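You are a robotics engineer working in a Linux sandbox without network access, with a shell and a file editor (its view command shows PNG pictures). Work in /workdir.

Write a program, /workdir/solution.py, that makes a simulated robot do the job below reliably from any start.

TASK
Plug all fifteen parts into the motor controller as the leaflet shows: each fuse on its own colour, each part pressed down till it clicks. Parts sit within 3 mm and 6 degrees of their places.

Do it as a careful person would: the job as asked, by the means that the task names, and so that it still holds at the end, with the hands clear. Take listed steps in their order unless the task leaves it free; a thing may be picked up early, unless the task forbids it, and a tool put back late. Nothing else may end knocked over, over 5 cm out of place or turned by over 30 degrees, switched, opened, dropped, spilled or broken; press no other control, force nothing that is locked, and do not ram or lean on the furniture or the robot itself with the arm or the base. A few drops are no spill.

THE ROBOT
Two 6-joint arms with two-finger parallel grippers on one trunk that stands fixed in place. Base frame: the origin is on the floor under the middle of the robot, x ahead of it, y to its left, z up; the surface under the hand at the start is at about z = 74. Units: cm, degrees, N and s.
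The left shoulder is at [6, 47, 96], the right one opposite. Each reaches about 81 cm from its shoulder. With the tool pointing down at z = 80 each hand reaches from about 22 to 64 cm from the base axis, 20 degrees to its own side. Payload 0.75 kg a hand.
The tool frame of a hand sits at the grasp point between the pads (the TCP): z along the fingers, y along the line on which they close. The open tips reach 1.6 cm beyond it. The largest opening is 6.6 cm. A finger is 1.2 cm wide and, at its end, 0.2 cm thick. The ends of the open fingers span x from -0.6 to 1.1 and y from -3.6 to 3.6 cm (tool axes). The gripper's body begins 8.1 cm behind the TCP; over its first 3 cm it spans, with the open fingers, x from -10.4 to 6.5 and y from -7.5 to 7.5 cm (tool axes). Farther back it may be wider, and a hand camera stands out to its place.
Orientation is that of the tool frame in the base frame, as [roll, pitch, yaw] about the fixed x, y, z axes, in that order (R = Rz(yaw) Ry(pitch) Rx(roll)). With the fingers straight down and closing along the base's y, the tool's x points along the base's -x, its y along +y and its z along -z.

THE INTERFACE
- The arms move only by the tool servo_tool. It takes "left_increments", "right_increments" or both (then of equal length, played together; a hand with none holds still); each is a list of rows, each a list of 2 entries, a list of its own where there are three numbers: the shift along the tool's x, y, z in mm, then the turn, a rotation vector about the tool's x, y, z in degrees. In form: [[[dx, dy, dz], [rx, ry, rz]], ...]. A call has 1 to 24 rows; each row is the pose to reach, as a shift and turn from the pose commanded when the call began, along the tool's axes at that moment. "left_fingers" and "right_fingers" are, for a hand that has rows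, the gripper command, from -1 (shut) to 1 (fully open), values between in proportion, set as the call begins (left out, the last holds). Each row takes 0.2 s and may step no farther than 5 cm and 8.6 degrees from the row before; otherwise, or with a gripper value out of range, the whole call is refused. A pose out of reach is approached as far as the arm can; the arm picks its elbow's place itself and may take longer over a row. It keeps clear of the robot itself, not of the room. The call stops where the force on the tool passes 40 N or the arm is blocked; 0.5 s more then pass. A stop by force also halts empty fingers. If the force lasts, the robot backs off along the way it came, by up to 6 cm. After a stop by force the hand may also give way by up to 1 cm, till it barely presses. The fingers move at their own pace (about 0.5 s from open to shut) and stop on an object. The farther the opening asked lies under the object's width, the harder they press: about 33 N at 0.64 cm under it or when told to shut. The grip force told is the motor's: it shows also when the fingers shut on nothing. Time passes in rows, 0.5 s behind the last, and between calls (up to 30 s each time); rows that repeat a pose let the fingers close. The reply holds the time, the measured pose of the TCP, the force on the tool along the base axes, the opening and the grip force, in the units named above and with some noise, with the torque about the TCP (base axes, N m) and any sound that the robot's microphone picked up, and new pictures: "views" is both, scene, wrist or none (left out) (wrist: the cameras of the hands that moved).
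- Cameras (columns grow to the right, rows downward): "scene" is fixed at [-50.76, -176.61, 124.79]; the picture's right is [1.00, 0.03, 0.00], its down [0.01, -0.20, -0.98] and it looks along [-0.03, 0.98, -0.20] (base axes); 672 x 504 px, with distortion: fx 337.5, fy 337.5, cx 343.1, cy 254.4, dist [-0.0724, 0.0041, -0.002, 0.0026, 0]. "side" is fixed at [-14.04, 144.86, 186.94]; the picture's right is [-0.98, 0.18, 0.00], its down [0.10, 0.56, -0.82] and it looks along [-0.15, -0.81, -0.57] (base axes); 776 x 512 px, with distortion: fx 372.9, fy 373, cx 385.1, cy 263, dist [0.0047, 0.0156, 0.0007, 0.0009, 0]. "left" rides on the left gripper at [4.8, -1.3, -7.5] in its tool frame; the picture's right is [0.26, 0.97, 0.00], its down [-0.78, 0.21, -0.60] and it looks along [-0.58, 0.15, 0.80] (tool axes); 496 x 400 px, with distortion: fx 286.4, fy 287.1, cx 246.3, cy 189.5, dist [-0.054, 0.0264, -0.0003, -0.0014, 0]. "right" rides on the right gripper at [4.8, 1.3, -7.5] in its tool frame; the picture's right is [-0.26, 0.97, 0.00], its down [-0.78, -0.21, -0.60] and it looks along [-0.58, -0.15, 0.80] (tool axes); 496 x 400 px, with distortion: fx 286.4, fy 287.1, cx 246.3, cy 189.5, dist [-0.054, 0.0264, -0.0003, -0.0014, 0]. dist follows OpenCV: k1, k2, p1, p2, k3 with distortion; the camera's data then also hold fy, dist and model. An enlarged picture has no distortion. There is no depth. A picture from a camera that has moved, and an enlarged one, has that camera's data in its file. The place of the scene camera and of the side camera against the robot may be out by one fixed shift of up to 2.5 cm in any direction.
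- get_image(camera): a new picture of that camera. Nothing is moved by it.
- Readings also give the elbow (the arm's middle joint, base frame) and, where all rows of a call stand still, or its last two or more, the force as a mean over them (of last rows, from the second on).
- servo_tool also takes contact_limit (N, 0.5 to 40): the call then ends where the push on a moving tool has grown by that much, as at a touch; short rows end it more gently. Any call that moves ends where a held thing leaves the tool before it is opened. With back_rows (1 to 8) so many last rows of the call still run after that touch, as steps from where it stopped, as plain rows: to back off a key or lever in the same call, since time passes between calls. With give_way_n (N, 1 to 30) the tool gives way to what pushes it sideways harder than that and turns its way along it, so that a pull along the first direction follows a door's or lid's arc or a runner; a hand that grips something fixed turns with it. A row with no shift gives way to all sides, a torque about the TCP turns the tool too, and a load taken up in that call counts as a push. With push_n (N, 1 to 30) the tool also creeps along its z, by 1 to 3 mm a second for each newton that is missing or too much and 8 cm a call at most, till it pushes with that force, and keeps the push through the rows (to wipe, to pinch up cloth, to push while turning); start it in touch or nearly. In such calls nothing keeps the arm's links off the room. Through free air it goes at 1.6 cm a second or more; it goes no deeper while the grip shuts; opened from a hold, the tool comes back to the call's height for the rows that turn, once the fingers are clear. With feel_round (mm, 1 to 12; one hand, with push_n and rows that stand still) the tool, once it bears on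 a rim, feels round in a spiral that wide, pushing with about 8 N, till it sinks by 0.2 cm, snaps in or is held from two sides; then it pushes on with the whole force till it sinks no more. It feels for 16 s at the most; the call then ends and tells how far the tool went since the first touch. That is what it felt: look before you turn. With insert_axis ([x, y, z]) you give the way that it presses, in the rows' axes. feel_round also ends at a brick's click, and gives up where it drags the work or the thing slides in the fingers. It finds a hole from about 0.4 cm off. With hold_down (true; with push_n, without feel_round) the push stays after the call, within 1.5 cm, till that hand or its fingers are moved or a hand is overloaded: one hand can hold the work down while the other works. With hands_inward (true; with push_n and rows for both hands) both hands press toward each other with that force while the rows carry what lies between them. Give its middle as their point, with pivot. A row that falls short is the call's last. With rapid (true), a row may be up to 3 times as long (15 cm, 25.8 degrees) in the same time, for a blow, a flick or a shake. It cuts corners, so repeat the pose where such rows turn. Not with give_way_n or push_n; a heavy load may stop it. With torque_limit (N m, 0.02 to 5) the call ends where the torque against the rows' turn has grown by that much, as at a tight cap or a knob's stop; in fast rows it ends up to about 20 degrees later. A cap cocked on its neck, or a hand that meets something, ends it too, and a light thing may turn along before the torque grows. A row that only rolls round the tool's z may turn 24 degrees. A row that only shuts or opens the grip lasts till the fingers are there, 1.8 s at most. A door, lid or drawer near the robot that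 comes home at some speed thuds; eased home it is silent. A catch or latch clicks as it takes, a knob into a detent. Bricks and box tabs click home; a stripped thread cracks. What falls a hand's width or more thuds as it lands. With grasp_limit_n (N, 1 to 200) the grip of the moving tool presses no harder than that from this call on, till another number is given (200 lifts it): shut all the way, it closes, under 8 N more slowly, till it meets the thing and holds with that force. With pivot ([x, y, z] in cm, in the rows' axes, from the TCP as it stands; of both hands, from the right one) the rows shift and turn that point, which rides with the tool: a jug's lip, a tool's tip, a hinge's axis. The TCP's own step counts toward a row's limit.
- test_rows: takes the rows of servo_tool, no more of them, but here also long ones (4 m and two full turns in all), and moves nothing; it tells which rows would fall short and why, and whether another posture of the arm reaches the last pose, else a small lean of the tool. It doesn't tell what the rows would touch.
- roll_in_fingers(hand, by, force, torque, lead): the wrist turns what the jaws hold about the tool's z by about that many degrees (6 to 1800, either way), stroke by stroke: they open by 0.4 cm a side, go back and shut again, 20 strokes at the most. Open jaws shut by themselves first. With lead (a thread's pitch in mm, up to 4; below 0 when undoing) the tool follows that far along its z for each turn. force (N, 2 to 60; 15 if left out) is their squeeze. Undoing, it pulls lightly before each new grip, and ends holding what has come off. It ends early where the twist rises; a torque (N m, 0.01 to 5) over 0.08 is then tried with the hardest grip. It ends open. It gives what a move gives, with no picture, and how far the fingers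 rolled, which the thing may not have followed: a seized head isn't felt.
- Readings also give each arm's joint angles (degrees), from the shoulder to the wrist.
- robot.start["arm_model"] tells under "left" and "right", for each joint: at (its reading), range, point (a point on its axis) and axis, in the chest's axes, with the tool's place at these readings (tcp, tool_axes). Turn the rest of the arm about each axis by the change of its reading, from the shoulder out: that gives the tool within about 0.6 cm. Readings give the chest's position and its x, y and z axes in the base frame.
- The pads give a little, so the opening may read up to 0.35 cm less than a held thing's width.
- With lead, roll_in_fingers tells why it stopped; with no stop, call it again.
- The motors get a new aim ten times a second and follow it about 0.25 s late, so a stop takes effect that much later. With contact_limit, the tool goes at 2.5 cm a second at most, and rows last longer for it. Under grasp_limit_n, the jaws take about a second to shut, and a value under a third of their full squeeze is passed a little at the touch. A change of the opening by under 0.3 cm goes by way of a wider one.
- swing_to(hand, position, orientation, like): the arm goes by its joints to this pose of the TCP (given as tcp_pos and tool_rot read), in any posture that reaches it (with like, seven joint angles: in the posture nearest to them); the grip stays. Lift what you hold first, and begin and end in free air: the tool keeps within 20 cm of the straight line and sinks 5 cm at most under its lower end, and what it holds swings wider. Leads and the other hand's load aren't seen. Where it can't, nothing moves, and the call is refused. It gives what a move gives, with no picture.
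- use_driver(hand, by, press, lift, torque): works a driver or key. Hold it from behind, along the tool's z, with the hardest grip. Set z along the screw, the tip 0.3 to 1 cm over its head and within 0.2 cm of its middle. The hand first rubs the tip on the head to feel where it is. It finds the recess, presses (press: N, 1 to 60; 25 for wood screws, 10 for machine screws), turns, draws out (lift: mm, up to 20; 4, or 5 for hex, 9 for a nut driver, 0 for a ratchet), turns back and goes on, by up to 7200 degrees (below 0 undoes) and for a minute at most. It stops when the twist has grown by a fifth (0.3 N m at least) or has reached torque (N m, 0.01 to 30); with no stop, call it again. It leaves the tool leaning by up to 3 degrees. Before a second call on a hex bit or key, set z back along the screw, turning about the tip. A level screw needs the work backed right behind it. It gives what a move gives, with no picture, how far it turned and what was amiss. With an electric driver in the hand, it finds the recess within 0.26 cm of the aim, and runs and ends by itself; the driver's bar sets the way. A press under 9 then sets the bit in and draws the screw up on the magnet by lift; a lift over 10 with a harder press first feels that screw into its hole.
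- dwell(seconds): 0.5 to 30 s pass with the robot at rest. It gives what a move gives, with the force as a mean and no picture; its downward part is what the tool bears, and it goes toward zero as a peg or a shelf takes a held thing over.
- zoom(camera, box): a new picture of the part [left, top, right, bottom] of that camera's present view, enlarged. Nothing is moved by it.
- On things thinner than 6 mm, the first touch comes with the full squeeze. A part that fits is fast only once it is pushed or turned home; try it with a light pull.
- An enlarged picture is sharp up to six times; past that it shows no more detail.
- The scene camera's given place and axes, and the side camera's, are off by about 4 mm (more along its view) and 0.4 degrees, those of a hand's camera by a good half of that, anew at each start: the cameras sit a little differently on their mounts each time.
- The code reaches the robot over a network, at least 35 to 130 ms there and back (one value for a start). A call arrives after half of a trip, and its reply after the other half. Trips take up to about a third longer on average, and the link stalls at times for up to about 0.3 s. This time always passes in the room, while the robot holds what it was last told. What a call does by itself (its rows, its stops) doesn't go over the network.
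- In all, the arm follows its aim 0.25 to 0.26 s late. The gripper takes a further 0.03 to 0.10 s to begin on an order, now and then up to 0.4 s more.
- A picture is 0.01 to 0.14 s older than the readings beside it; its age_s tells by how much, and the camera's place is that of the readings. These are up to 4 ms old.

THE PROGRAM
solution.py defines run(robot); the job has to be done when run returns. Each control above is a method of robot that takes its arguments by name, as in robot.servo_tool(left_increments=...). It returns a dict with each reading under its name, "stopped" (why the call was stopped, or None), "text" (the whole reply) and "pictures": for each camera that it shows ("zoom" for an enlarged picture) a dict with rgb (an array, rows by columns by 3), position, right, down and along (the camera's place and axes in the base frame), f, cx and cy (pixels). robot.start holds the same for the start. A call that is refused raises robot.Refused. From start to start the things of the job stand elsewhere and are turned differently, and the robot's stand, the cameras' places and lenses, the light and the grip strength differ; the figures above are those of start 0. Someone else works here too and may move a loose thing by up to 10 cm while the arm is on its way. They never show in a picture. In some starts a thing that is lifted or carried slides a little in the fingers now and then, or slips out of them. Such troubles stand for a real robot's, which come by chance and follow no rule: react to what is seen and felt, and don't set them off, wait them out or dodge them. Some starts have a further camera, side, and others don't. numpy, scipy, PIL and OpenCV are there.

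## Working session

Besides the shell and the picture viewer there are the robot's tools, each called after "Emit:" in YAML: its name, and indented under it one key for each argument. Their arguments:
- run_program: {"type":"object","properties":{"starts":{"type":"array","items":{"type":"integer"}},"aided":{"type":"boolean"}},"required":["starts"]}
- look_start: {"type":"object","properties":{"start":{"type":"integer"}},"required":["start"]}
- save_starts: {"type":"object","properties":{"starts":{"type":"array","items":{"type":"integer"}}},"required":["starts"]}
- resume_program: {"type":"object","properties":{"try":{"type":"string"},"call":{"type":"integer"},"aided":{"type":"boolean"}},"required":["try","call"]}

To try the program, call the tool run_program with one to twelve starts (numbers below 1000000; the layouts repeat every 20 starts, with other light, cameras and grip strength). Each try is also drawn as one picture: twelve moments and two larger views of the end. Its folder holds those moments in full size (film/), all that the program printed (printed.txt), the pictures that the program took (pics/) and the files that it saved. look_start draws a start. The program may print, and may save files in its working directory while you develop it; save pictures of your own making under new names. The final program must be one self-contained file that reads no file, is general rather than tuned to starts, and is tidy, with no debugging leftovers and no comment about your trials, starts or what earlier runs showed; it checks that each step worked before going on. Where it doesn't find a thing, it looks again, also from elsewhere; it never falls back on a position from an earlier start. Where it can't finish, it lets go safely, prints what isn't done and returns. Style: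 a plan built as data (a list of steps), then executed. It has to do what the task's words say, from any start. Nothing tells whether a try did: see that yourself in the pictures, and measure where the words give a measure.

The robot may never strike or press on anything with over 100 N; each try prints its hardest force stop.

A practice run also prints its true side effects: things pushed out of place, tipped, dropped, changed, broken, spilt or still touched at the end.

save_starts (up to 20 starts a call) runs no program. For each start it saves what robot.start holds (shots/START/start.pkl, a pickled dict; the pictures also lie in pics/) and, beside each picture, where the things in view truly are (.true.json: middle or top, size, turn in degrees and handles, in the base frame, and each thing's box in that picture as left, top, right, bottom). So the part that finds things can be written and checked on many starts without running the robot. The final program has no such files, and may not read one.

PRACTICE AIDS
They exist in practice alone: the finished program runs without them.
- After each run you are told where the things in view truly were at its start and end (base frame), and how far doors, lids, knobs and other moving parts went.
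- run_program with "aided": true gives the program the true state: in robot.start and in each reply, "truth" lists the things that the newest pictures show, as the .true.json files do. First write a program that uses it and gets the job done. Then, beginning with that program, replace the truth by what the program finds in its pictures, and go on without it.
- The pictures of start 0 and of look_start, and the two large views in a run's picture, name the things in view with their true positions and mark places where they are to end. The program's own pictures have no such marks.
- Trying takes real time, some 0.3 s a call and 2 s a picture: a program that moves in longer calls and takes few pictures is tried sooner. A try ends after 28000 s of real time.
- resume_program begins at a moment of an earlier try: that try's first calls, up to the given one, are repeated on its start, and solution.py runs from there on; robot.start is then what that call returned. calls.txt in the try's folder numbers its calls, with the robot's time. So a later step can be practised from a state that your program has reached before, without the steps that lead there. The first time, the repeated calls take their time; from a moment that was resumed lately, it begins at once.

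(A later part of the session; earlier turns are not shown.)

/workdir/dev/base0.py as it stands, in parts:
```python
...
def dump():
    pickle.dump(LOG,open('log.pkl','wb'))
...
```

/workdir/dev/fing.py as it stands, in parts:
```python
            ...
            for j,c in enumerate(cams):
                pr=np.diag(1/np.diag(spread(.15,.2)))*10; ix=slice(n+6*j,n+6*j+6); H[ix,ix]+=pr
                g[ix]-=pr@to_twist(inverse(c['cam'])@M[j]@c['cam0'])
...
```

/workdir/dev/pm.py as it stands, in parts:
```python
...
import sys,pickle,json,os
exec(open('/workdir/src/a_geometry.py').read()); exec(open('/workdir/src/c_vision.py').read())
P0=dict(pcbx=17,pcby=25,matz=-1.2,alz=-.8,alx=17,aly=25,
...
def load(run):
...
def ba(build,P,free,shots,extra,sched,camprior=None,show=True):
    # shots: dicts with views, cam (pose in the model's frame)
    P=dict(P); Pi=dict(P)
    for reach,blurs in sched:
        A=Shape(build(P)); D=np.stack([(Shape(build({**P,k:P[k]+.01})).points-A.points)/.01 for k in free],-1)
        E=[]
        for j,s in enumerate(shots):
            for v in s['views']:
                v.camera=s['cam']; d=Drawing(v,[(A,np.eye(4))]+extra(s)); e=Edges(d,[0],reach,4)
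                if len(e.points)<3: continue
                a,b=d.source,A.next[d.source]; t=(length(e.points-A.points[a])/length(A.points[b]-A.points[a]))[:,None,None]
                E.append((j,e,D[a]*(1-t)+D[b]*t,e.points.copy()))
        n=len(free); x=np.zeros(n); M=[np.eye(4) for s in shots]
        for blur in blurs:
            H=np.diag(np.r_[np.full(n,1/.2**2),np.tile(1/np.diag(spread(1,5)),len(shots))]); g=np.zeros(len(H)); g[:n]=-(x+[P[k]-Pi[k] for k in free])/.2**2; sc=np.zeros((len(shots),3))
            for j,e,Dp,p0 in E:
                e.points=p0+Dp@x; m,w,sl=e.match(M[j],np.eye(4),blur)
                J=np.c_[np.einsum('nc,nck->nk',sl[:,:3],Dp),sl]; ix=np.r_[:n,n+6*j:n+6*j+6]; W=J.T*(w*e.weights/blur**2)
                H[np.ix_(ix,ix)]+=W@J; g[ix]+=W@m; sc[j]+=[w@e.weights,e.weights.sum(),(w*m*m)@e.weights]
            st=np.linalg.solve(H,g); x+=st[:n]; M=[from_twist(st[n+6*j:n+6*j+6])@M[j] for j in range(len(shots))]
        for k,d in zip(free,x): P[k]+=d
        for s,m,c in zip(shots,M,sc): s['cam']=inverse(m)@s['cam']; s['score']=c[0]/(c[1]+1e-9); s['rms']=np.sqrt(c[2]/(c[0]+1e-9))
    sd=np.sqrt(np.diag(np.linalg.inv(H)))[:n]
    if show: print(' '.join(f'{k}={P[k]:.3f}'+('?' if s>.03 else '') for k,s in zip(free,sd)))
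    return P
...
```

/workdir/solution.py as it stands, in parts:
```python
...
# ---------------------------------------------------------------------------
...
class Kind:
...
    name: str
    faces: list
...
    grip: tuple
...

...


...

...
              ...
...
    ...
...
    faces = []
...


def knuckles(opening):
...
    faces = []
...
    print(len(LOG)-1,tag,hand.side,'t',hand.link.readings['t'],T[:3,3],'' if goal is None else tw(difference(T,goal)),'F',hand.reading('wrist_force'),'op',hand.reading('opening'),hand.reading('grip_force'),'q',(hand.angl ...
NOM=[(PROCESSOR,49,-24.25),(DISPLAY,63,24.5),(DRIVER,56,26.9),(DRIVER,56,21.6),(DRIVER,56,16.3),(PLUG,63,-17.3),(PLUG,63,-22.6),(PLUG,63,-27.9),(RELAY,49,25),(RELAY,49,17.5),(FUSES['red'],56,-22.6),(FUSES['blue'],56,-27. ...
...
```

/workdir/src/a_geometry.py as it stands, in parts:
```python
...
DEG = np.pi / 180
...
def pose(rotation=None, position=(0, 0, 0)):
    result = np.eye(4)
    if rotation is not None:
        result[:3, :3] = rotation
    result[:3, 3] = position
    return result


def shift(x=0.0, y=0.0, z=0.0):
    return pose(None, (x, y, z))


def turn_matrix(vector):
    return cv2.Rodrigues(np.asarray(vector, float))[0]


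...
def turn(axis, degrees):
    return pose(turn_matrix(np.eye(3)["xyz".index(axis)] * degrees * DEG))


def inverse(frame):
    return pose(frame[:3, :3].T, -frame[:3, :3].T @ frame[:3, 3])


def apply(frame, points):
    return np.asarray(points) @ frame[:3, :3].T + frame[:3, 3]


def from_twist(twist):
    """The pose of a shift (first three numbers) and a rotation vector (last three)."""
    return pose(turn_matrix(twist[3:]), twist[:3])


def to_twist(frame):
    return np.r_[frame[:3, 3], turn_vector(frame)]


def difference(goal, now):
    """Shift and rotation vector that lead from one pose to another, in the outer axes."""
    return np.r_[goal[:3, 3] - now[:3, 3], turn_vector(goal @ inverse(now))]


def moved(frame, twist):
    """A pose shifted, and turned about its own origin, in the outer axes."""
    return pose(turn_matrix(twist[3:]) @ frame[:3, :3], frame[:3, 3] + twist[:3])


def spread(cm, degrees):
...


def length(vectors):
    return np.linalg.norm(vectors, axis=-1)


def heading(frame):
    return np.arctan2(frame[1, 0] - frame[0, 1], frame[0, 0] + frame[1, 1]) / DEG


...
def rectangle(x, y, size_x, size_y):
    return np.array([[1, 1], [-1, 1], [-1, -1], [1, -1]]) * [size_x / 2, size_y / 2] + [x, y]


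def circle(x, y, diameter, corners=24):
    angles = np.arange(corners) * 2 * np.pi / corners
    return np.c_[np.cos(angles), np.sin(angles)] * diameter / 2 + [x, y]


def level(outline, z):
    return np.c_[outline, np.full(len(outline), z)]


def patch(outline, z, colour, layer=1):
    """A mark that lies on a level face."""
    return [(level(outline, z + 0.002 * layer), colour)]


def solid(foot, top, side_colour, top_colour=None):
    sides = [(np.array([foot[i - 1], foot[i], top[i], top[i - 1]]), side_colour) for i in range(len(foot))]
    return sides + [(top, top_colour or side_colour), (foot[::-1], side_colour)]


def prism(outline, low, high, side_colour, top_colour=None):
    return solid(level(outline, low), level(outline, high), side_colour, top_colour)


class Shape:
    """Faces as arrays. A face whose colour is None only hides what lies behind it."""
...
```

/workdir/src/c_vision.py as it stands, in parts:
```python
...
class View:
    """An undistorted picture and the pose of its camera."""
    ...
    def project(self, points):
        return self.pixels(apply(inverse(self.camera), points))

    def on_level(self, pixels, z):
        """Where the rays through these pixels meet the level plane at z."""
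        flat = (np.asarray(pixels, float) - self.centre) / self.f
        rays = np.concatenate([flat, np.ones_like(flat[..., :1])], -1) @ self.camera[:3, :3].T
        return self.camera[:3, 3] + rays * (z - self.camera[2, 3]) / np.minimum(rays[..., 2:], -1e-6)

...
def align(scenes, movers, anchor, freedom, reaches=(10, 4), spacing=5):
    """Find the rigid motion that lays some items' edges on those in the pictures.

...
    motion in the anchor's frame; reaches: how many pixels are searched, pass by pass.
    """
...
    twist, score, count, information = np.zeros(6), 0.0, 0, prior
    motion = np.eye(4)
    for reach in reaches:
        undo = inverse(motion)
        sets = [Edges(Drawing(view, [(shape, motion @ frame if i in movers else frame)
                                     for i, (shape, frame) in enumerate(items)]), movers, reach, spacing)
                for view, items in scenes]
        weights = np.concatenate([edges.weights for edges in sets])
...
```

```bash
cd /workdir && ls src dev && cat > src/b_kit.py <<'EOF'


# ---------------------------------------------------------------------------
# What the kit and the fingers look like. Colours are (side, top).
# The board's frame: origin in the middle of its face, x toward the motor sockets, z up.
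# A part's frame: origin at its foot, axes as the board's once it is plugged in.
# ---------------------------------------------------------------------------

BOARD_GREEN = (54, 94, 56)
MAT_BLUE = (124, 144, 152)
PAD_PINK = (110, 70, 68), (212, 141, 136)
BLACK = (17, 16, 14), (43, 39, 34)
SLOT = (10, 9, 8)
SOCKET_RED = (70, 12, 8), (184, 42, 33)
SOCKET_GREEN = (36, 77, 30), (100, 176, 84)
PLUG_GREEN = (50, 84, 38), (84, 134, 68)
ORANGE = (160, 84, 30), (214, 119, 28)
PURPLE = (48, 22, 50), (76, 35, 90)
NAVY = (18, 28, 55), (34, 60, 112)
DARK_RED = (80, 24, 22), (140, 31, 25)
METAL = (105, 90, 88), (146, 132, 118)
WHITE = (140, 125, 108), (195, 183, 166)
FUSE_COLOURS = {"red": ((112, 20, 17), (168, 39, 31)), "blue": ((40, 52, 88), (40, 82, 137)),
                "yellow": ((126, 88, 20), (190, 148, 26))}
FINGER = (22, 20, 18)

BOARD_SIZE = 17.0, 24.4
PAD_SIZE = 21.0, 14.8
MAT_Z, PAD_Z, SOCKET_Z = -1.36, -0.36, 0.9
PIN_LENGTH = 0.8


def block(x, y, size_x, size_y, low, high, colours):
    return prism(rectangle(x, y, size_x, size_y), low, high, *colours)


def slotted(x, y, size_x, size_y, colours=BLACK, slot=SLOT, wall=0.21):
    return (block(x, y, size_x, size_y, 0, SOCKET_Z, colours)
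            + patch(rectangle(x, y, size_x - 2 * wall, size_y - 2 * wall), SOCKET_Z, slot))


@dataclass(eq=False)
class Kind:
    """A kind of part. Its grip is the block (size x, size y, low, high) that the fingers may hold."""
    name: str
    faces: list
    socket: list
    grip: tuple
    pins: float = PIN_LENGTH

    def __post_init__(self):
        self.shape = Shape(self.faces)
        self.height = self.shape.points[:, 2].max()


def fuse(colour):
    colours = FUSE_COLOURS[colour]
    socket = patch(rectangle(0, 0, 2.24, 1.82), 0, colours[1]) + block(0, 0, 1.83, 0.55, 0, SOCKET_Z, BLACK)
    for x in (-0.46, 0.46):
        socket += patch(rectangle(x, 0, 0.54, 0.16), SOCKET_Z, SLOT)
    return Kind(colour + " fuse", block(0, 0, 1.85, 0.46, 0.8, 1.97, colours), socket, (1.85, 0.46, 0.8, 2.0))


PLUG = Kind("terminal plug", block(0, 0, 1.19, 2.07, 0.8, 2.4, PLUG_GREEN),
            slotted(0, 0, 1.1, 2.07, SOCKET_GREEN, (24, 56, 20), 0.23), (1.19, 2.07, 0.8, 2.4))
RELAY = Kind("relay", block(0, 0, 2.0, 2.68, 0.8, 1.28, BLACK) + block(0, 0, 2.0, 2.63, 1.28, 4.16, ORANGE),
             slotted(0, 0.65, 1.87, 0.61) + slotted(0, -0.65, 1.87, 0.61), (2.0, 2.63, 1.7, 4.16))
DRIVER = Kind("driver", block(0, 0, 1.45, 1.9, 0.8, 1.0, (None,)) + block(0, 0, 1.53, 2.1, 1.0, 1.18, PURPLE)
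              + patch(rectangle(0.66, 0, 0.2, 2.08), 1.18, SOCKET_RED[1]) + block(0, 0, 1.06, 1.2, 1.18, 2.24, METAL),
              slotted(0.635, 0, 0.62, 2.33, SOCKET_RED, SOCKET_RED[0]) + slotted(-0.635, 0, 0.62, 1.82),
              (1.53, 2.1, 0.8, 2.2))
PROCESSOR = Kind("processor", block(0, 0, 2.05, 3.9, 0.8, 1.04, (None,)) + block(0, 0, 2.18, 4.74, 1.04, 1.22, NAVY)
                 + block(0, -0.7, 1.57, 2.56, 1.22, 1.78, METAL) + block(0, 2.09, 0.81, 0.8, 1.22, 1.49, METAL)
                 + patch(rectangle(0, 1.13, 0.53, 0.53), 1.27, BLACK[1]),
                 slotted(0.9, 0, 0.62, 4.37) + slotted(-0.9, 0, 0.62, 3.35), (2.18, 4.8, 0.8, 1.8))
DISPLAY = Kind("display", block(0, 0, 2.3, 2.5, 0.8, 1.04, (None,)) + block(0, 0, 2.56, 4.59, 1.04, 1.22, DARK_RED)
               + block(0.33, 0, 1.92, 4.2, 1.22, 1.97, WHITE) + patch(rectangle(0.33, 0, 1.68, 3.98), 1.97, BLACK[1]),
               slotted(1.03, 0, 0.62, 2.84) + slotted(-1.03, 0, 0.62, 1.82), (2.56, 4.59, 0.8, 2.0))
KNOB = Kind("knob", prism(circle(0, 0, 1.96, 16), 0, 1.62, *BLACK) + patch(circle(0, 0, 1.52, 16), 1.62, WHITE[1]),
            block(0, 0, 1.36, 1.36, 0, SOCKET_Z, (None, METAL[1]))
            + prism(circle(0, 0, 0.6, 12), SOCKET_Z, 1.9, *WHITE), (1.96, 1.96, 0.0, 1.6), pins=0)
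FUSES = {colour: fuse(colour) for colour in FUSE_COLOURS}

# The leaflet, in its order: the socket's name, what goes there, and its place on the board.
LEAFLET = [
    ("MOTOR 1", PLUG, 5.8, 9.2), ("MOTOR 2", PLUG, 5.8, 5.0), ("MOTOR 3", PLUG, 5.8, 0.8),
    ("RELAY 1", RELAY, 5.8, -4.4), ("RELAY 2", RELAY, 5.8, -9.6),
    ("DRIVER 1", DRIVER, 0.4, 9.2), ("DRIVER 2", DRIVER, 0.4, 5.0), ("DRIVER 3", DRIVER, 0.4, 0.8),
    ("10 A", FUSES["red"], 0.6, -3.6), ("15 A", FUSES["blue"], 0.6, -7.0), ("20 A", FUSES["yellow"], 0.6, -10.4),
    ("PROCESSOR", PROCESSOR, -4.8, 8.2), ("DISPLAY", DISPLAY, -4.8, 0.8),
    ("SPEED", KNOB, -4.8, -5.0), ("TORQUE", KNOB, -4.8, -9.8),
]

BOARD = Shape(block(0, 0, *BOARD_SIZE, -0.16, 0, ((24, 52, 22), BOARD_GREEN))
              + block(0, 0, 17.6, 25.0, MAT_Z, -0.6, (None,))
              + [(corners + [x, y, 0], colour) for _, kind, x, y in LEAFLET for corners, colour in kind.socket])
MAT = Shape(patch(rectangle(0, 0, 200, 200), MAT_Z, MAT_BLUE, 0))
PAD = Shape(block(0, 0, *PAD_SIZE, MAT_Z, PAD_Z, PAD_PINK))
BACKDROP = Shape(patch(rectangle(0, 0, 400, 400)[::-1], 60, (150, 150, 150)))


def fingertips(opening):
    """The wedge-shaped ends of both fingers, in the tool frame."""
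    faces = []
    for side in (1, -1):
        root, tip = (level(rectangle(x, side * (opening / 2 + y), size_x, size_y), z)
                     for x, y, size_x, size_y, z in ((-0.02, 1.57, 4.32, 2.05, -4.4), (0.39, 0.04, 1.0, 0.12, 1.6)))
        faces += solid(root, tip, FINGER)
    return Shape(faces)


def knuckles(opening):
    """The rest of the fingers, as far as the hand's camera sees it."""
    outline = np.array([(-1.6, -4.3), (1.7, -3.5), (2.5, -4.0), (2.9, -4.8), (2.6, -5.7), (1.2, -7.2), (-1.7, -9)])
    faces = []
    for side in (1, -1):
        low, high = sorted(side * (opening / 2 + y) for y in (0.4, 2.6))
        faces += solid(np.insert(outline, 1, low, 1), np.insert(outline, 1, high, 1), None)
    return Shape(faces)
EOF
python3 - <<'EOF'
import re
s=open('/workdir/src/c_vision.py').read()
s=s.replace('''    scenes: (view, items) pairs; movers: the items that move; freedom: standard deviations of
    the motion in the anchor's frame; reaches: how many pixels are searched, pass by pass.
    """
    prior = np.diag(1 / np.square(freedom))''','''    scenes: (view, items) pairs; movers: the items that move; freedom: covariance of the
    motion in the anchor's frame; reaches: how many pixels are searched, pass by pass.
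    """
    prior = np.linalg.inv(freedom)''')
open('/workdir/src/c_vision.py','w').write(s)
s=open('/workdir/src/a_geometry.py').read()
s=s.replace('''    """Six standard deviations for a twist."""
    return np.r_[np.broadcast_to(cm, 3), np.broadcast_to(degrees, 3) * DEG]''','''    """The covariance of a twist with these standard deviations."""
    return np.diag(np.r_[np.broadcast_to(cm, 3), np.broadcast_to(degrees, 3) * DEG] ** 2)''')
open('/workdir/src/a_geometry.py','w').write(s)
for f in ('pm','fing'):
    s=open(f'/workdir/dev/{f}.py').read()
    s=s.replace('1/spread(1,5)**2','1/np.diag(spread(1,5))').replace('1/spread(.15,.2)**2','1/np.diag(spread(.15,.2))')
    open(f'/workdir/dev/{f}.py','w').write(s)
EOF
cat > src/d_hand.py <<'EOF'


# ---------------------------------------------------------------------------
# The arms
# ---------------------------------------------------------------------------

DOWN = pose(np.diag([-1.0, 1.0, -1.0]))
FULL_OPENING = 6.6
MOST_ROWS = 24
DEAD_BAND = np.array([0.1, 0.75, 0.3, 0.1, 0.15, 0.1]) * DEG


def pointing(yaw, tilt):
    """The tool's attitude, leaning from straight down toward the direction yaw."""
    return turn("z", yaw) @ turn("y", -tilt) @ DOWN


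def between(start, end, share):
    return moved(start, difference(end, start) * share)


class Link:
    """The robot and its newest readings."""

    def __init__(self, robot):
        self.robot, self.readings = robot, robot.start

    def call(self, name, **arguments):
        self.readings = getattr(self.robot, name)(**arguments)
        return self.readings


class Chain:
    """The six joints of an arm, as the motors read them."""

    def __init__(self, start, side):
        model = start["arm_model"][side]
        chest = shift(*start["chest position"])
        self.used = [i for i, (low, high) in enumerate(model["range"]) if high > low]
        self.zero, self.range = (np.radians(model[key])[self.used] for key in ("at", "range"))
        self.points = apply(chest, model["point"])[self.used]
        axes = np.array(model["axis"])[self.used]
        self.axes = axes / length(axes)[:, None]
        self.tool = chest @ pose(Rotation.from_matrix(np.transpose(model["tool_axes"])).as_matrix(), model["tcp"])

    def forward(self, angles):
        """The tool's pose, and its twist for each joint's turn."""
        frame, axes, points = np.eye(4), [], []
        for axis, point, angle in zip(self.axes, self.points, angles - self.zero):
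            axes.append(frame[:3, :3] @ axis)
            points.append(apply(frame, point))
            rotation = turn_matrix(axis * angle)
            frame = frame @ pose(rotation, point - rotation @ point)
        frame = frame @ self.tool
        return frame, np.c_[np.cross(axes, frame[:3, 3] - points), axes].T

    def backward(self, goal):
        """The joint angles for a pose, with the elbow up; None if it is out of reach."""
        x, y = goal[:2, 3] - self.points[0, :2]
        bearing = np.arctan2(y, x)
        angles = np.array([-bearing, 0.6, 1.3, 0, 1.0, heading(goal @ DOWN) * DEG - bearing])
        for _ in range(30):
            frame, slopes = self.forward(angles)
            miss = difference(goal, frame)
            if length(miss) < 1e-4:
                return (angles + np.pi) % (2 * np.pi) - np.pi
            step = np.linalg.lstsq(slopes, miss, rcond=None)[0]
            angles = angles + step / max(1, np.abs(step).max() / 0.4)
        return None


class Calibration:
    """A Kalman filter for where the tool truly is, in the board's frame, at given joint angles.

    Its state: the joints' offsets and gains, the place of the arm's foot, and a rest that holds locally.
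    """

    MIDDLE = np.array([0, 0.8, 1.1, 0, 0.7, 0])
    REST = spread(0.12, 0.3)

    def __init__(self, chain, board):
        self.chain, self.base = chain, inverse(board)
        self.state = np.zeros(24)
        self.covariance = np.diag(np.r_[(np.array([1, 1.5, 2, 3.5, 3.5, 3.5]) * DEG) ** 2, np.full(6, 0.012 ** 2),
                                        np.diag(spread((4, 4, 1), (0.4, 0.4, 6))), np.diag(self.REST)])
        self.last_seen = np.zeros(6)

    def tool(self, angles, state=None):
        offsets, gains, foot, rest = np.reshape(self.state if state is None else state, (4, 6))
        frame, _ = self.chain.forward(angles + offsets + gains * (angles - self.MIDDLE))
        return from_twist(foot) @ self.base @ frame @ from_twist(rest)

    def angles(self, goal):
        """The readings at which the tool is at a goal; None if it is out of reach."""
        offsets, gains, foot, rest = np.reshape(self.state, (4, 6))
        angles = self.chain.backward(inverse(from_twist(foot) @ self.base) @ goal @ inverse(from_twist(rest)))
        return None if angles is None else (angles - offsets + gains * self.MIDDLE) / (1 + gains)

    def _slopes(self, angles):
        undo = inverse(self.tool(angles))
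        return np.array([to_twist(undo @ self.tool(angles, self.state + step)) for step in np.eye(24) * 1e-4]).T / 1e-4

    def predict(self, angles):
        """Let the local rest fade with the way gone. Gives the covariance of the tool's pose, in its axes."""
        keep = 0.9 * np.exp(-length(angles - self.last_seen) / 0.5)
        fading = np.r_[np.ones(18), np.full(6, keep)]
        self.state, self.last_seen = self.state * fading, angles
        self.covariance = self.covariance * np.outer(fading, fading)
        self.covariance[18:, 18:] += (1 - keep ** 2) * self.REST
        slopes = self._slopes(angles)
        return slopes @ self.covariance @ slopes.T

    def update(self, angles, seen, covariance):
        slopes = self._slopes(angles)
        expected = slopes @ self.covariance @ slopes.T
        gain = self.covariance @ slopes.T @ np.linalg.inv(expected)
        for _ in range(3):
            self.state = self.state + gain @ to_twist(inverse(self.tool(angles)) @ seen)
        self.covariance = self.covariance - gain @ (expected - covariance) @ gain.T


class Hand:
    """An arm with its gripper and camera. Its poses are in the board's frame."""

    def __init__(self, link, side):
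        self.link, self.side = link, side
        self.sign = 1 if side == "left" else -1
        self.chain = Chain(link.robot.start, side)
        self.calibration = Calibration(self.chain, np.eye(4))
        self.lens = link.robot.start["pictures"][side]
        axes = Rotation.from_matrix(np.transpose([self.lens[key] for key in ("right", "down", "along")]))
        self.mount = inverse(self.read_pose()) @ pose(axes.as_matrix(), self.lens["position"])
        self.slack = np.zeros(6)

    def reading(self, name):
        return self.link.readings[f"{self.side}_{name}"]

    def read_pose(self):
        attitude = Rotation.from_euler("xyz", self.reading("tool_rot"), degrees=True)
        return pose(attitude.as_matrix(), self.reading("tcp_pos"))

    def angles(self):
        """The joint angles, refined by the tool's pose, which reads finer."""
        angles = np.radians(self.reading("joint angles"))[self.chain.used]
        frame, slopes = self.chain.forward(angles)
        return angles + np.linalg.pinv(slopes[:3]) @ difference(self.read_pose(), frame)[:3]

    def tool(self):
        return self.calibration.tool(self.angles())

    def fingers(self, tool):
        opening = self.reading("opening")
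        return [(fingertips(opening), tool), (knuckles(opening), tool)]

    def picture(self, at=None, zoom=1.0):
        """A view of the hand's camera, enlarged round a point."""
        camera = self.tool() @ self.mount
        size = np.array(self.lens["rgb"].shape[1::-1])
        half = size / zoom / 2
        middle = half if at is None else np.clip(View(self.lens, camera).project(at), half, size - half)
        box = [int(round(edge)) for edge in np.r_[middle - half, middle + half]]
        return View(self.link.robot.zoom(camera=self.side, box=box)["pictures"]["zoom"], camera)

    def send(self, poses, opening=None, **options):
        """Play poses, given as the motors read them, as the rows of one call."""
        undo = inverse(self.read_pose())
        twists = [to_twist(undo @ frame) for frame in poses]
        options[self.side + "_increments"] = [[list(map(float, twist[:3] * 10)), list(map(float, twist[3:] / DEG))]
                                              for twist in twists]
        if opening is not None:
            options[self.side + "_fingers"] = float(np.clip(2 * opening / FULL_OPENING - 1, -1, 1))
        return self.link.call("servo_tool", **options)

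    def stay(self, rows=1, **options):
        return self.send([self.read_pose()] * rows, **options)

    def move(self, *goals, speed=15.0, **options):
        """Go through poses on straight lines (cm/s), taking up the joints' dead bands on the way."""
        for _ in range(4):
            start = angles = self.angles()
            rows, here, slack = [], self.read_pose(), self.slack
            for goal in goals:
                ahead = self.calibration.angles(goal)
                if ahead is None:
                    raise Trouble(f"the {self.side} hand cannot reach there")
                share = np.clip((ahead - angles) / (0.25 * DEG), -1, 1)
                slack = slack + share * DEAD_BAND - np.abs(share) * slack
                first, last = (self.chain.forward(end + slack - self.slack)[0] for end in (angles, ahead))
                way = difference(last, first)
                count = int(max(length(way[:3]) / (0.2 * speed), length(way[3:]) / (6 * DEG))) + 1
                rows += [between(first, last, (i + 1) / count) for i in range(count)]
                angles = ahead
            reply = self.send(rows[:MOST_ROWS], **options)
            self.slack = np.clip(slack + angles - self.angles(), -DEAD_BAND, DEAD_BAND)
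            if len(rows) <= MOST_ROWS or reply["stopped"]:
                break
        return reply

    def settle(self, goal, within=0.15, tries=4, speed=6.0):
        """Correct until the tool is at the goal."""
        for _ in range(tries):
            miss = difference(goal, self.tool())
            if length(miss[:3]) < within and length(miss[3:]) < 1.5 * DEG:
                return True
            self.move(goal, speed=speed)
        return length(difference(goal, self.tool())[:3]) < 2 * within


class Trouble(Exception):
    """A step did not work."""
EOF
cat > src/e_world.py <<'EOF'


# ---------------------------------------------------------------------------
# What is known of the bench
# ---------------------------------------------------------------------------

BOARD_ABOVE_FLOOR = 76.4


@dataclass(eq=False)
class Thing:
    shape: Shape
    pose: np.ndarray
    kind: Kind = None


def hues(rgb):
    """Colours without their brightness."""
    rgb = np.asarray(rgb, np.float32) + 8
    return rgb / rgb.sum(-1, keepdims=True)


def rectangles(view, mask, z, size):
    """Poses of the level patches in a mask that may be rectangles of a size, the likeliest first."""
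    mask = cv2.morphologyEx(mask.astype(np.uint8), cv2.MORPH_OPEN, np.ones((3, 3)))
    mask = cv2.morphologyEx(mask, cv2.MORPH_CLOSE, np.ones((5, 5)))
    found = []
    for outline in cv2.findContours(mask, cv2.RETR_EXTERNAL, cv2.CHAIN_APPROX_SIMPLE)[0]:
        middle, sides, angle = cv2.minAreaRect(view.on_level(outline[:, 0], z)[:, :2].astype(np.float32))
        for sides, yaw in ((sides, angle), (sides[::-1], angle + 90)):
            misfit = np.abs(np.divide(sides, size) - 1).max()
            if misfit < 0.3:
                found.append((misfit, shift(*middle, z) @ turn("z", yaw)))
    return [frame for _, frame in sorted(found, key=lambda entry: entry[0])]


class Bench:
    """The board, the pads and the parts, in the board's frame."""

    def __init__(self):
        self.fixed = [Thing(BOARD, np.eye(4)), Thing(MAT, np.eye(4))]
        self.parts = []

    def items(self, without=None):
        return [(thing.shape, thing.pose) for thing in self.fixed + self.parts
                if thing is not without and thing.pose is not None]

    def register(self, hand, view, without=None, held=(), reaches=(12, 4), least=0.5):
        """Find from a view where the hand is, and teach its calibration. Gives how well the view fits."""
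        angles, tool = hand.angles(), hand.tool()
        freedom = hand.calibration.predict(angles)
        tool = hand.tool()
        view.camera = tool @ hand.mount
        items = self.items(without)
        scene = items + hand.fingers(tool) + [(shape, tool @ frame) for shape, frame in held]
        fit = align([(view, scene)], range(len(items)), tool, freedom, reaches)
        if fit.score > least:
            hand.calibration.update(angles, inverse(fit.motion) @ tool, np.linalg.inv(fit.information))
            view.camera = hand.tool() @ hand.mount
        return fit

    def find_board(self, hand, view):
        """Set up a hand's calibration from the board in a view, taken in the robot's frame."""
        red, green, blue = np.moveaxis(hues(view.smooth), -1, 0)
        trials = []
        for frame in rectangles(view, green > np.maximum(red, blue) + 0.06, BOARD_ABOVE_FLOOR, BOARD_SIZE)[:2]:
            for yaw in (0, 180):
                board = frame @ turn("z", yaw)
                scene = [(BOARD, board), (MAT, board)] + hand.fingers(hand.tool())
                fit = align([(view, scene)], [0, 1], board, spread(2, 4), (24, 12, 6, 3), 3)
                trials.append((fit.score, fit.motion @ board))
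        score, board = max(trials, key=lambda trial: trial[0], default=(0, None))
        print("board", [round(t[0], 2) for t in trials])
        if score > 0.5:
            level_board = shift(*board[:2, 3], BOARD_ABOVE_FLOOR) @ turn("z", heading(board))
            seen = inverse(board) @ hand.tool()
            hand.calibration = Calibration(hand.chain, level_board)
            hand.calibration.update(hand.angles(), seen, spread(0.7, 0.9))
        return score > 0.5


def find_mount(hand, views):
    """Correct the camera's place on the hand by the outline of the fingers. views: (view, opening) pairs."""
    scenes = []
    for view, opening in views:
        view = copy(view)
        view.camera = hand.mount
        scenes.append((view, [(fingertips(opening), np.eye(4)), (knuckles(opening), np.eye(4)), (BACKDROP, hand.mount)]))
    fit = align(scenes, [0, 1], hand.mount, spread(0.15, 0.1), (30, 14, 5), 4)
    if fit.score > 0.4:
        hand.mount = inverse(fit.motion) @ hand.mount
    return fit
EOF
sed -i '1i from copy import copy' src/a_geometry.py
cat > dev/harness.py <<'EOF'


# ---- development harness ----
import pickle, time, traceback
np.set_printoptions(precision=2, suppress=True, linewidth=200)
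LOG=[]; NOTES=[]
class Spy:
    def __init__(s, robot): s._r=robot; s.start=robot.start; s.Refused=robot.Refused; s.truth={}; LOG.append(('start',{},robot.start))
    def __getattr__(s, name):
        def call(**k):
            r=getattr(s._r,name)(**k); LOG.append((name,k,r))
            if 't' in r and 'left_tcp_pos' in r:
                extra=[l for l in r['text'].split('\n') if not l.startswith(('t:','left_','right_','chest','truth')) and 'joints allow' not in l]
                if extra or r['stopped']: print('   #',len(LOG)-1,name,'t',r['t'],'|',r['stopped'],'|',' / '.join(extra)[:400])
            return r
        return call
def note(**k): NOTES.append(dict(k,call=len(LOG)-1))
def tw(t): return np.r_[t[:3],np.asarray(t[3:])/DEG]
def run(robot):
    t0=time.time()
    try: experiment(Spy(robot))
    except Exception: traceback.print_exc(); print(traceback.format_exc()[-900:])
    print('calls',len(LOG),'real',round(time.time()-t0),'cpu',round(time.process_time()))
    pickle.dump((LOG,NOTES),open('log.pkl','wb'))
EOF
cat > dev/x1.py <<'EOF'

def show(hand,tag,goal=None):
    T=hand.tool()
    print(len(LOG)-1,tag,hand.side,'t',hand.link.readings['t'],T[:3,3],'' if goal is None else tw(difference(T,goal)),'F',hand.reading('wrist_force'),'op',hand.reading('opening'),hand.reading('grip_force'),'q',(hand.angles()/DEG).round())
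NOM=[(PROCESSOR,49,-24.25),(DISPLAY,63,24.5),(DRIVER,56,26.9),(DRIVER,56,21.6),(DRIVER,56,16.3),(PLUG,63,-17.3),(PLUG,63,-22.6),(PLUG,63,-27.9),(RELAY,49,25),(RELAY,49,17.5),(FUSES['red'],56,-22.6),(FUSES['blue'],56,-27.9),(FUSES['yellow'],56,-17.3),(KNOB,63,17),(KNOB,49,-17.3)]
def look(bench,hand,at=None,zoom=1,tag='',part=None,inhand=None,reaches=(12,4)):
    v=hand.picture(at,zoom); T=hand.tool()
    fit=bench.register(hand,v,without=part,held=[] if inhand is None else [(part.shape,inhand)],reaches=reaches)
    print(len(LOG)-1,'look',tag,hand.side,round(fit.score,2),fit.points,tw(difference(hand.tool(),T)))
    note(what='look',tag=tag,side=hand.side,camera=v.camera,tool=hand.tool(),opening=hand.reading('opening'),part=None if part is None else bench.parts.index(part),inhand=inhand,poses=[p.pose for p in bench.parts])
    return v
def setup(robot,sides=('left','right')):
    link=Link(robot); bench=Bench(); hands={s:Hand(link,s) for s in ('left','right')}
    for h in hands.values(): h.move(shift(38,h.sign*30,100)@pointing(0,0),speed=20)
    for s in sides:
        h=hands[s]
        h.move(shift(44,h.sign*8,102)@pointing(-h.sign*15,8),speed=20)
        v=h.picture(); m0=h.mount; f=find_mount(h,[(v,h.reading('opening'))]); print('mount',round(f.score,2),tw(to_twist(inverse(m0)@h.mount)))
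        v.camera=h.tool()@h.mount
        assert bench.find_board(h,v)
        if not bench.parts:
            bench.fixed+=[Thing(PAD,shift(1.03,y)) for y in (22,-22)]
            bench.parts=[Thing(k.shape,shift(x-55,y+.5,PAD_Z-max(0,k.pins-.06)),k) for k,x,y in NOM]
        print(bench.register(h,v).score)
        h.move(shift(-8,h.sign*10,14)@pointing(-h.sign*15,5),opening=3.3); v2=look(bench,h,reaches=(24,10,4))
        m0=h.mount; f=find_mount(h,[(v,6.59),(v2,h.reading('opening'))]); print('mount',round(f.score,2),tw(to_twist(inverse(m0)@h.mount))); bench.register(h,v2)
        h.move(shift(-8,h.sign*8,8)@pointing(-h.sign*25,30),opening=6.6); look(bench,h,reaches=(20,8,4))
        h.move(shift(-6,h.sign*20,11)@pointing(0,10)); look(bench,h,reaches=(20,8,4))
        print(tw(h.calibration.state[12:18]),h.calibration.state[:6]/DEG,h.calibration.state[6:12]*100)
        park(h)
    return link,bench,hands
def park(h): h.move(shift(-8,h.sign*28,12)@pointing(0,20))
def grasp_of(kind,yaw,tilt,margin=.2):
    sx,sy,low,high=kind.grip; R=pointing(yaw,tilt); t=tilt*DEG
    band=min(high-low-margin,1.6)
    back=np.clip((band/2-.5*np.sin(t))/np.cos(t),.35,1.0)
    z=low+margin+.5*np.sin(t)+back*np.cos(t)
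    return shift(0,0,z)@R@shift(-.37,0,back-1.6)
def see_held(bench,hand,part,inhand,tag,zoom=2.2,reg=True):
    at=apply(hand.tool()@inhand,[0,0,.3])
    v=look(bench,hand,at,zoom,tag,part,inhand); T=hand.tool(); items=[(part.shape,T@inhand)]+bench.items(part)+hand.fingers(T)
    fit=align([(v,items)],[0],pose(T[:3,:3],apply(T@inhand,[0,0,1.4])),spread((.15,.05,.15),(1,3,1)),(20,8,4),3)
    new=inverse(T)@fit.motion@T@inhand
    print('   held',round(fit.score,2),fit.points,'change',tw(difference(T@new,T@inhand)),'at',tw(to_twist(T@new)))
    NOTES[-1]['inhand']=new
    truth(part,T@new)
    return new
def truth(part,at):
    tr=LOG[-1][2].get('truth')
    if tr:
        c=apply(at,[0,0,part.kind.height/2])+[55,-.5,76.36]; tr=[t for t in tr if part.kind.name.split()[-1] in t['name'] and 'centre' in t]
        if tr: t=min(tr,key=lambda t:length(t['centre']-c)); print('   truth',t['name'],t['centre'],'mine',c,'yaw',t['yaw'],'tilt',t.get('tilt'))
def pick(bench,hand,part,yaw,tilt,margin=.2):
    k=part.kind; g=grasp_of(k,yaw,tilt,margin); width=abs(k.grip[1]*np.cos(yaw*DEG))+abs(k.grip[0]*np.sin(yaw*DEG)) if k is not KNOB else 2
    T=hand.tool(); G=part.pose@g
    hand.move(shift(0,0,max(0,7-T[2,3]))@T,shift(0,0,7-G[2,3])@G,opening=min(6.6,width+2.0))
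    hand.move(shift(0,0,2.4)@G,speed=8); show(hand,'hover',G)
    for dz in (.7,0):
        v=look(bench,hand,apply(part.pose,[0,0,1]),1.0 if dz else 1.6,'pick')
        fit=align([(v,[(part.shape,part.pose)]+bench.items(part)+hand.fingers(hand.tool()))],[0],part.pose,spread((.3,.3,.01),(.1,.1,3)),(12,4),3)
        print('   part',round(fit.score,2),fit.points,tw(difference(fit.motion@part.pose,part.pose))); part.pose=fit.motion@part.pose; G=part.pose@g
        hand.move(shift(0,0,dz)@G,speed=5); show(hand,'down',G)
    hand.settle(G,.13); show(hand,'settled',G)
    hand.stay(2,opening=0); show(hand,'shut',G)
    inhand=inverse(hand.tool())@part.pose
    inhand=see_held(bench,hand,part,inhand,'shut')
    T=hand.tool(); hand.move(shift(0,0,1.5)@T,speed=3); show(hand,'lift',T)
    hand.move(shift(0,0,5)@T,speed=8); show(hand,'lift',T)
    part.pose=None
    return see_held(bench,hand,part,inhand,'lifted')
def seat_of(name):
    _,k,x,y=[l for l in LEAFLET if l[0]==name][0]; return shift(x,y,SOCKET_Z-k.pins)
def insert(bench,hand,part,inhand,name,push=15,feel=3):
    seat=seat_of(name); depth=part.kind.pins or 1.05
    T=hand.tool(); G=seat@inverse(inhand)
    hand.move(shift(0,0,max(0,G[2,3]+5-T[2,3]))@T,shift(0,0,5)@G,speed=12); show(hand,'over',G)
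    hand.move(shift(0,0,depth+1.2)@G,speed=6); show(hand,'hover',G)
    inhand=see_held(bench,hand,part,inhand,'hover',1.6); G=seat@inverse(inhand)
    hand.settle(shift(0,0,depth+.4)@G,.12,3); show(hand,'near',G)
    inhand=see_held(bench,hand,part,inhand,'near'); G=seat@inverse(inhand)
    hand.settle(shift(0,0,depth+.2)@G,.1,3); show(hand,'nearer',G)
    axis=list(map(float,-hand.tool()[2,:3]))
    r=hand.stay(2,push_n=push,feel_round=feel,insert_axis=axis); show(hand,'felt',G)
    inhand=see_held(bench,hand,part,inhand,'felt')
    release(bench,hand,part,inhand)
def release(bench,hand,part,inhand):
    part.pose=hand.tool()@inhand
    hand.stay(1,opening=hand.reading('opening')+1.2); show(hand,'open')
    T=hand.tool(); hand.move(shift(0,0,2.5)@T,speed=6); hand.stay(1,opening=5)
    v=look(bench,hand,apply(part.pose,[0,0,1]),1.8,'after',part)
    fit=align([(v,[(part.shape,part.pose)]+bench.items(part)+hand.fingers(hand.tool()))],[0],part.pose,spread(.2,3),(16,6,4),3); part.pose=fit.motion@part.pose
    print('   RESULT',part.kind.name,round(fit.score,2),tw(to_twist(part.pose))); truth(part,part.pose)
EOF
cat > dev/e1.py <<'EOF'
def experiment(robot):
    link,bench,hands=setup(robot); L,R=hands['left'],hands['right']; P=bench.parts
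    insert(bench,R,P[12],pick(bench,R,P[12],0,30),'20 A'); park(R)
    insert(bench,L,P[4],pick(bench,L,P[4],0,28),'DRIVER 1')
EOF
cat > dev/mk.sh <<'EOF'
#!/bin/bash
cd /workdir; cat src/[a-e]_*.py dev/harness.py "$@" > solution.py; python3 -m py_compile solution.py && rm -rf __pycache__
EOF
chmod +x dev/mk.sh; dev/mk.sh dev/x1.py dev/e1.py
python3 - <<'EOF'
import pickle,time
exec(open('/workdir/solution.py').read())
class R: pass
for n in range(20):
    r=R(); r.start=pickle.load(open(f'/workdir/shots/{n}/start.pkl','rb')); link=Link(r)
    for s in ('left','right'):
        h=Hand(link,s); pic=h.lens
        if abs(h.read_pose()[1,3])>30: continue
        K=np.array([[pic['f'],0,pic['cx']],[0,pic['fy'],pic['cy']],[0,0,1]]); K2=K.copy(); K2[1,1]=K2[0,0]
        v=View(dict(pic,rgb=cv2.undistort(pic['rgb'],K,np.array(pic['dist']),None,K2)),h.tool()@h.mount)
        t=time.time(); f=find_mount(h,[(v,6.59)]); print(n,s,round(f.score,2),(h.calibration.angles(h.tool())-h.angles())/DEG,end=' '); Bench().find_board(h,v)
EOF
```

```text
dev:
armk.py
ba1.pkl
base0.py
cams.pkl
fing.py
geo.py
kin.py
mont.py
pm.py

src:
a_geometry.py
c_vision.py
0 left 0.86 [ 0. -0.  0. -0. -0. -0.] board [0.17, 0.22, 0.4, 0.6]
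0 right 0.91 [-0. -0.  0. -0. -0. -0.] board []
2 right 0.84 [-0. -0.  0. -0. -0. -0.] board []
3 left 0.78 [-0. -0.  0.  0. -0.  0.] board [0.24, 0.28]
3 right 0.88 [-0. -0.  0. -0. -0. -0.] board []
4 left 0.67 [-0. -0.  0.  0. -0. -0.] board [0.4, 0.27]
4 right 0.78 [-0. -0.  0. -0. -0. -0.] board []
5 left 0.77 [ 0. -0.  0. -0. -0. -0.] board []
6 left 0.81 [ 0. -0.  0. -0. -0. -0.] board [0.26, 0.33, 0.12, 0.15]
7 right 0.86 [-0. -0.  0. -0. -0. -0.] board []
8 right 0.92 [-0. -0.  0. -0. -0. -0.] board []
9 left 0.82 [-0. -0.  0. -0. -0. -0.] board [0.75, 0.39, 0.45, 0.48]
9 right 0.86 [-0. -0.  0. -0. -0. -0.] board []
11 right 0.94 [-0. -0.  0. -0. -0. -0.] board []
12 right 0.81 [-0. -0.  0. -0. -0. -0.] board []
13 left 0.76 [ 0. -0.  0. -0. -0. -0.] board [0.32, 0.37]
13 right 0.83 [-0. -0.  0. -0. -0. -0.] board [0.4, 0.35]
14 left 0.81 [-0. -0.  0.  0. -0.  0.] board [0.71, 0.33, 0.42, 0.41]
14 right 0.91 [-0. -0.  0. -0. -0. -0.] board [0.27, 0.32]
15 left 0.73 [-0. -0.  0. -0. -0. -0.] board [0.36, 0.34]
15 right 0.91 [-0. -0.  0. -0. -0. -0.] board []
16 left 0.8 [ 0. -0.  0. -0. -0. -0.] board [0.31, 0.54, 0.35, 0.32]
16 right 0.82 [-0. -0.  0. -0. -0. -0.] board []
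17 left 0.87 [-0. -0.  0. -0. -0. -0.] board [0.48, 0.42, 0.3, 0.35]
17 right 0.88 [-0. -0.  0. -0. -0. -0.] board []
18 left 0.78 [ 0. -0.  0. -0. -0. -0.] board [0.33, 0.38]
18 right 0.9 [-0. -0.  0. -0. -0. -0.] board []
19 left 0.76 [-0. -0.  0.  0. -0.  0.] board [0.37, 0.36]
19 right 0.93 [-0. -0.  0. -0. -0. -0.] board [0.32, 0.3]
```

```bash
cd /workdir && cat > dev/e0.py <<'EOF'
def experiment(robot):
    link=Link(robot); hands={s:Hand(link,s) for s in ('left','right')}
    for h in hands.values(): h.move(shift(38,h.sign*30,100)@pointing(0,0),speed=20)
    for h in hands.values():
        for x,y,z,yaw,tilt,op in ((43,4,100,-15,12,6.6),(46,10,92,-15,8,3.3),(47,8,87,-25,30,6.6),(48,23,91,-12,8,6.6),(51,23,86,-5,15,6.6)):
            h.move(shift(x,h.sign*y,z)@pointing(h.sign*yaw,tilt),speed=20,opening=op); h.picture(); show(h,'')
        h.move(shift(38,h.sign*30,100)@pointing(0,0),speed=20)
EOF
dev/mk.sh dev/x1.py dev/e0.py
```

```text
(no output)
```

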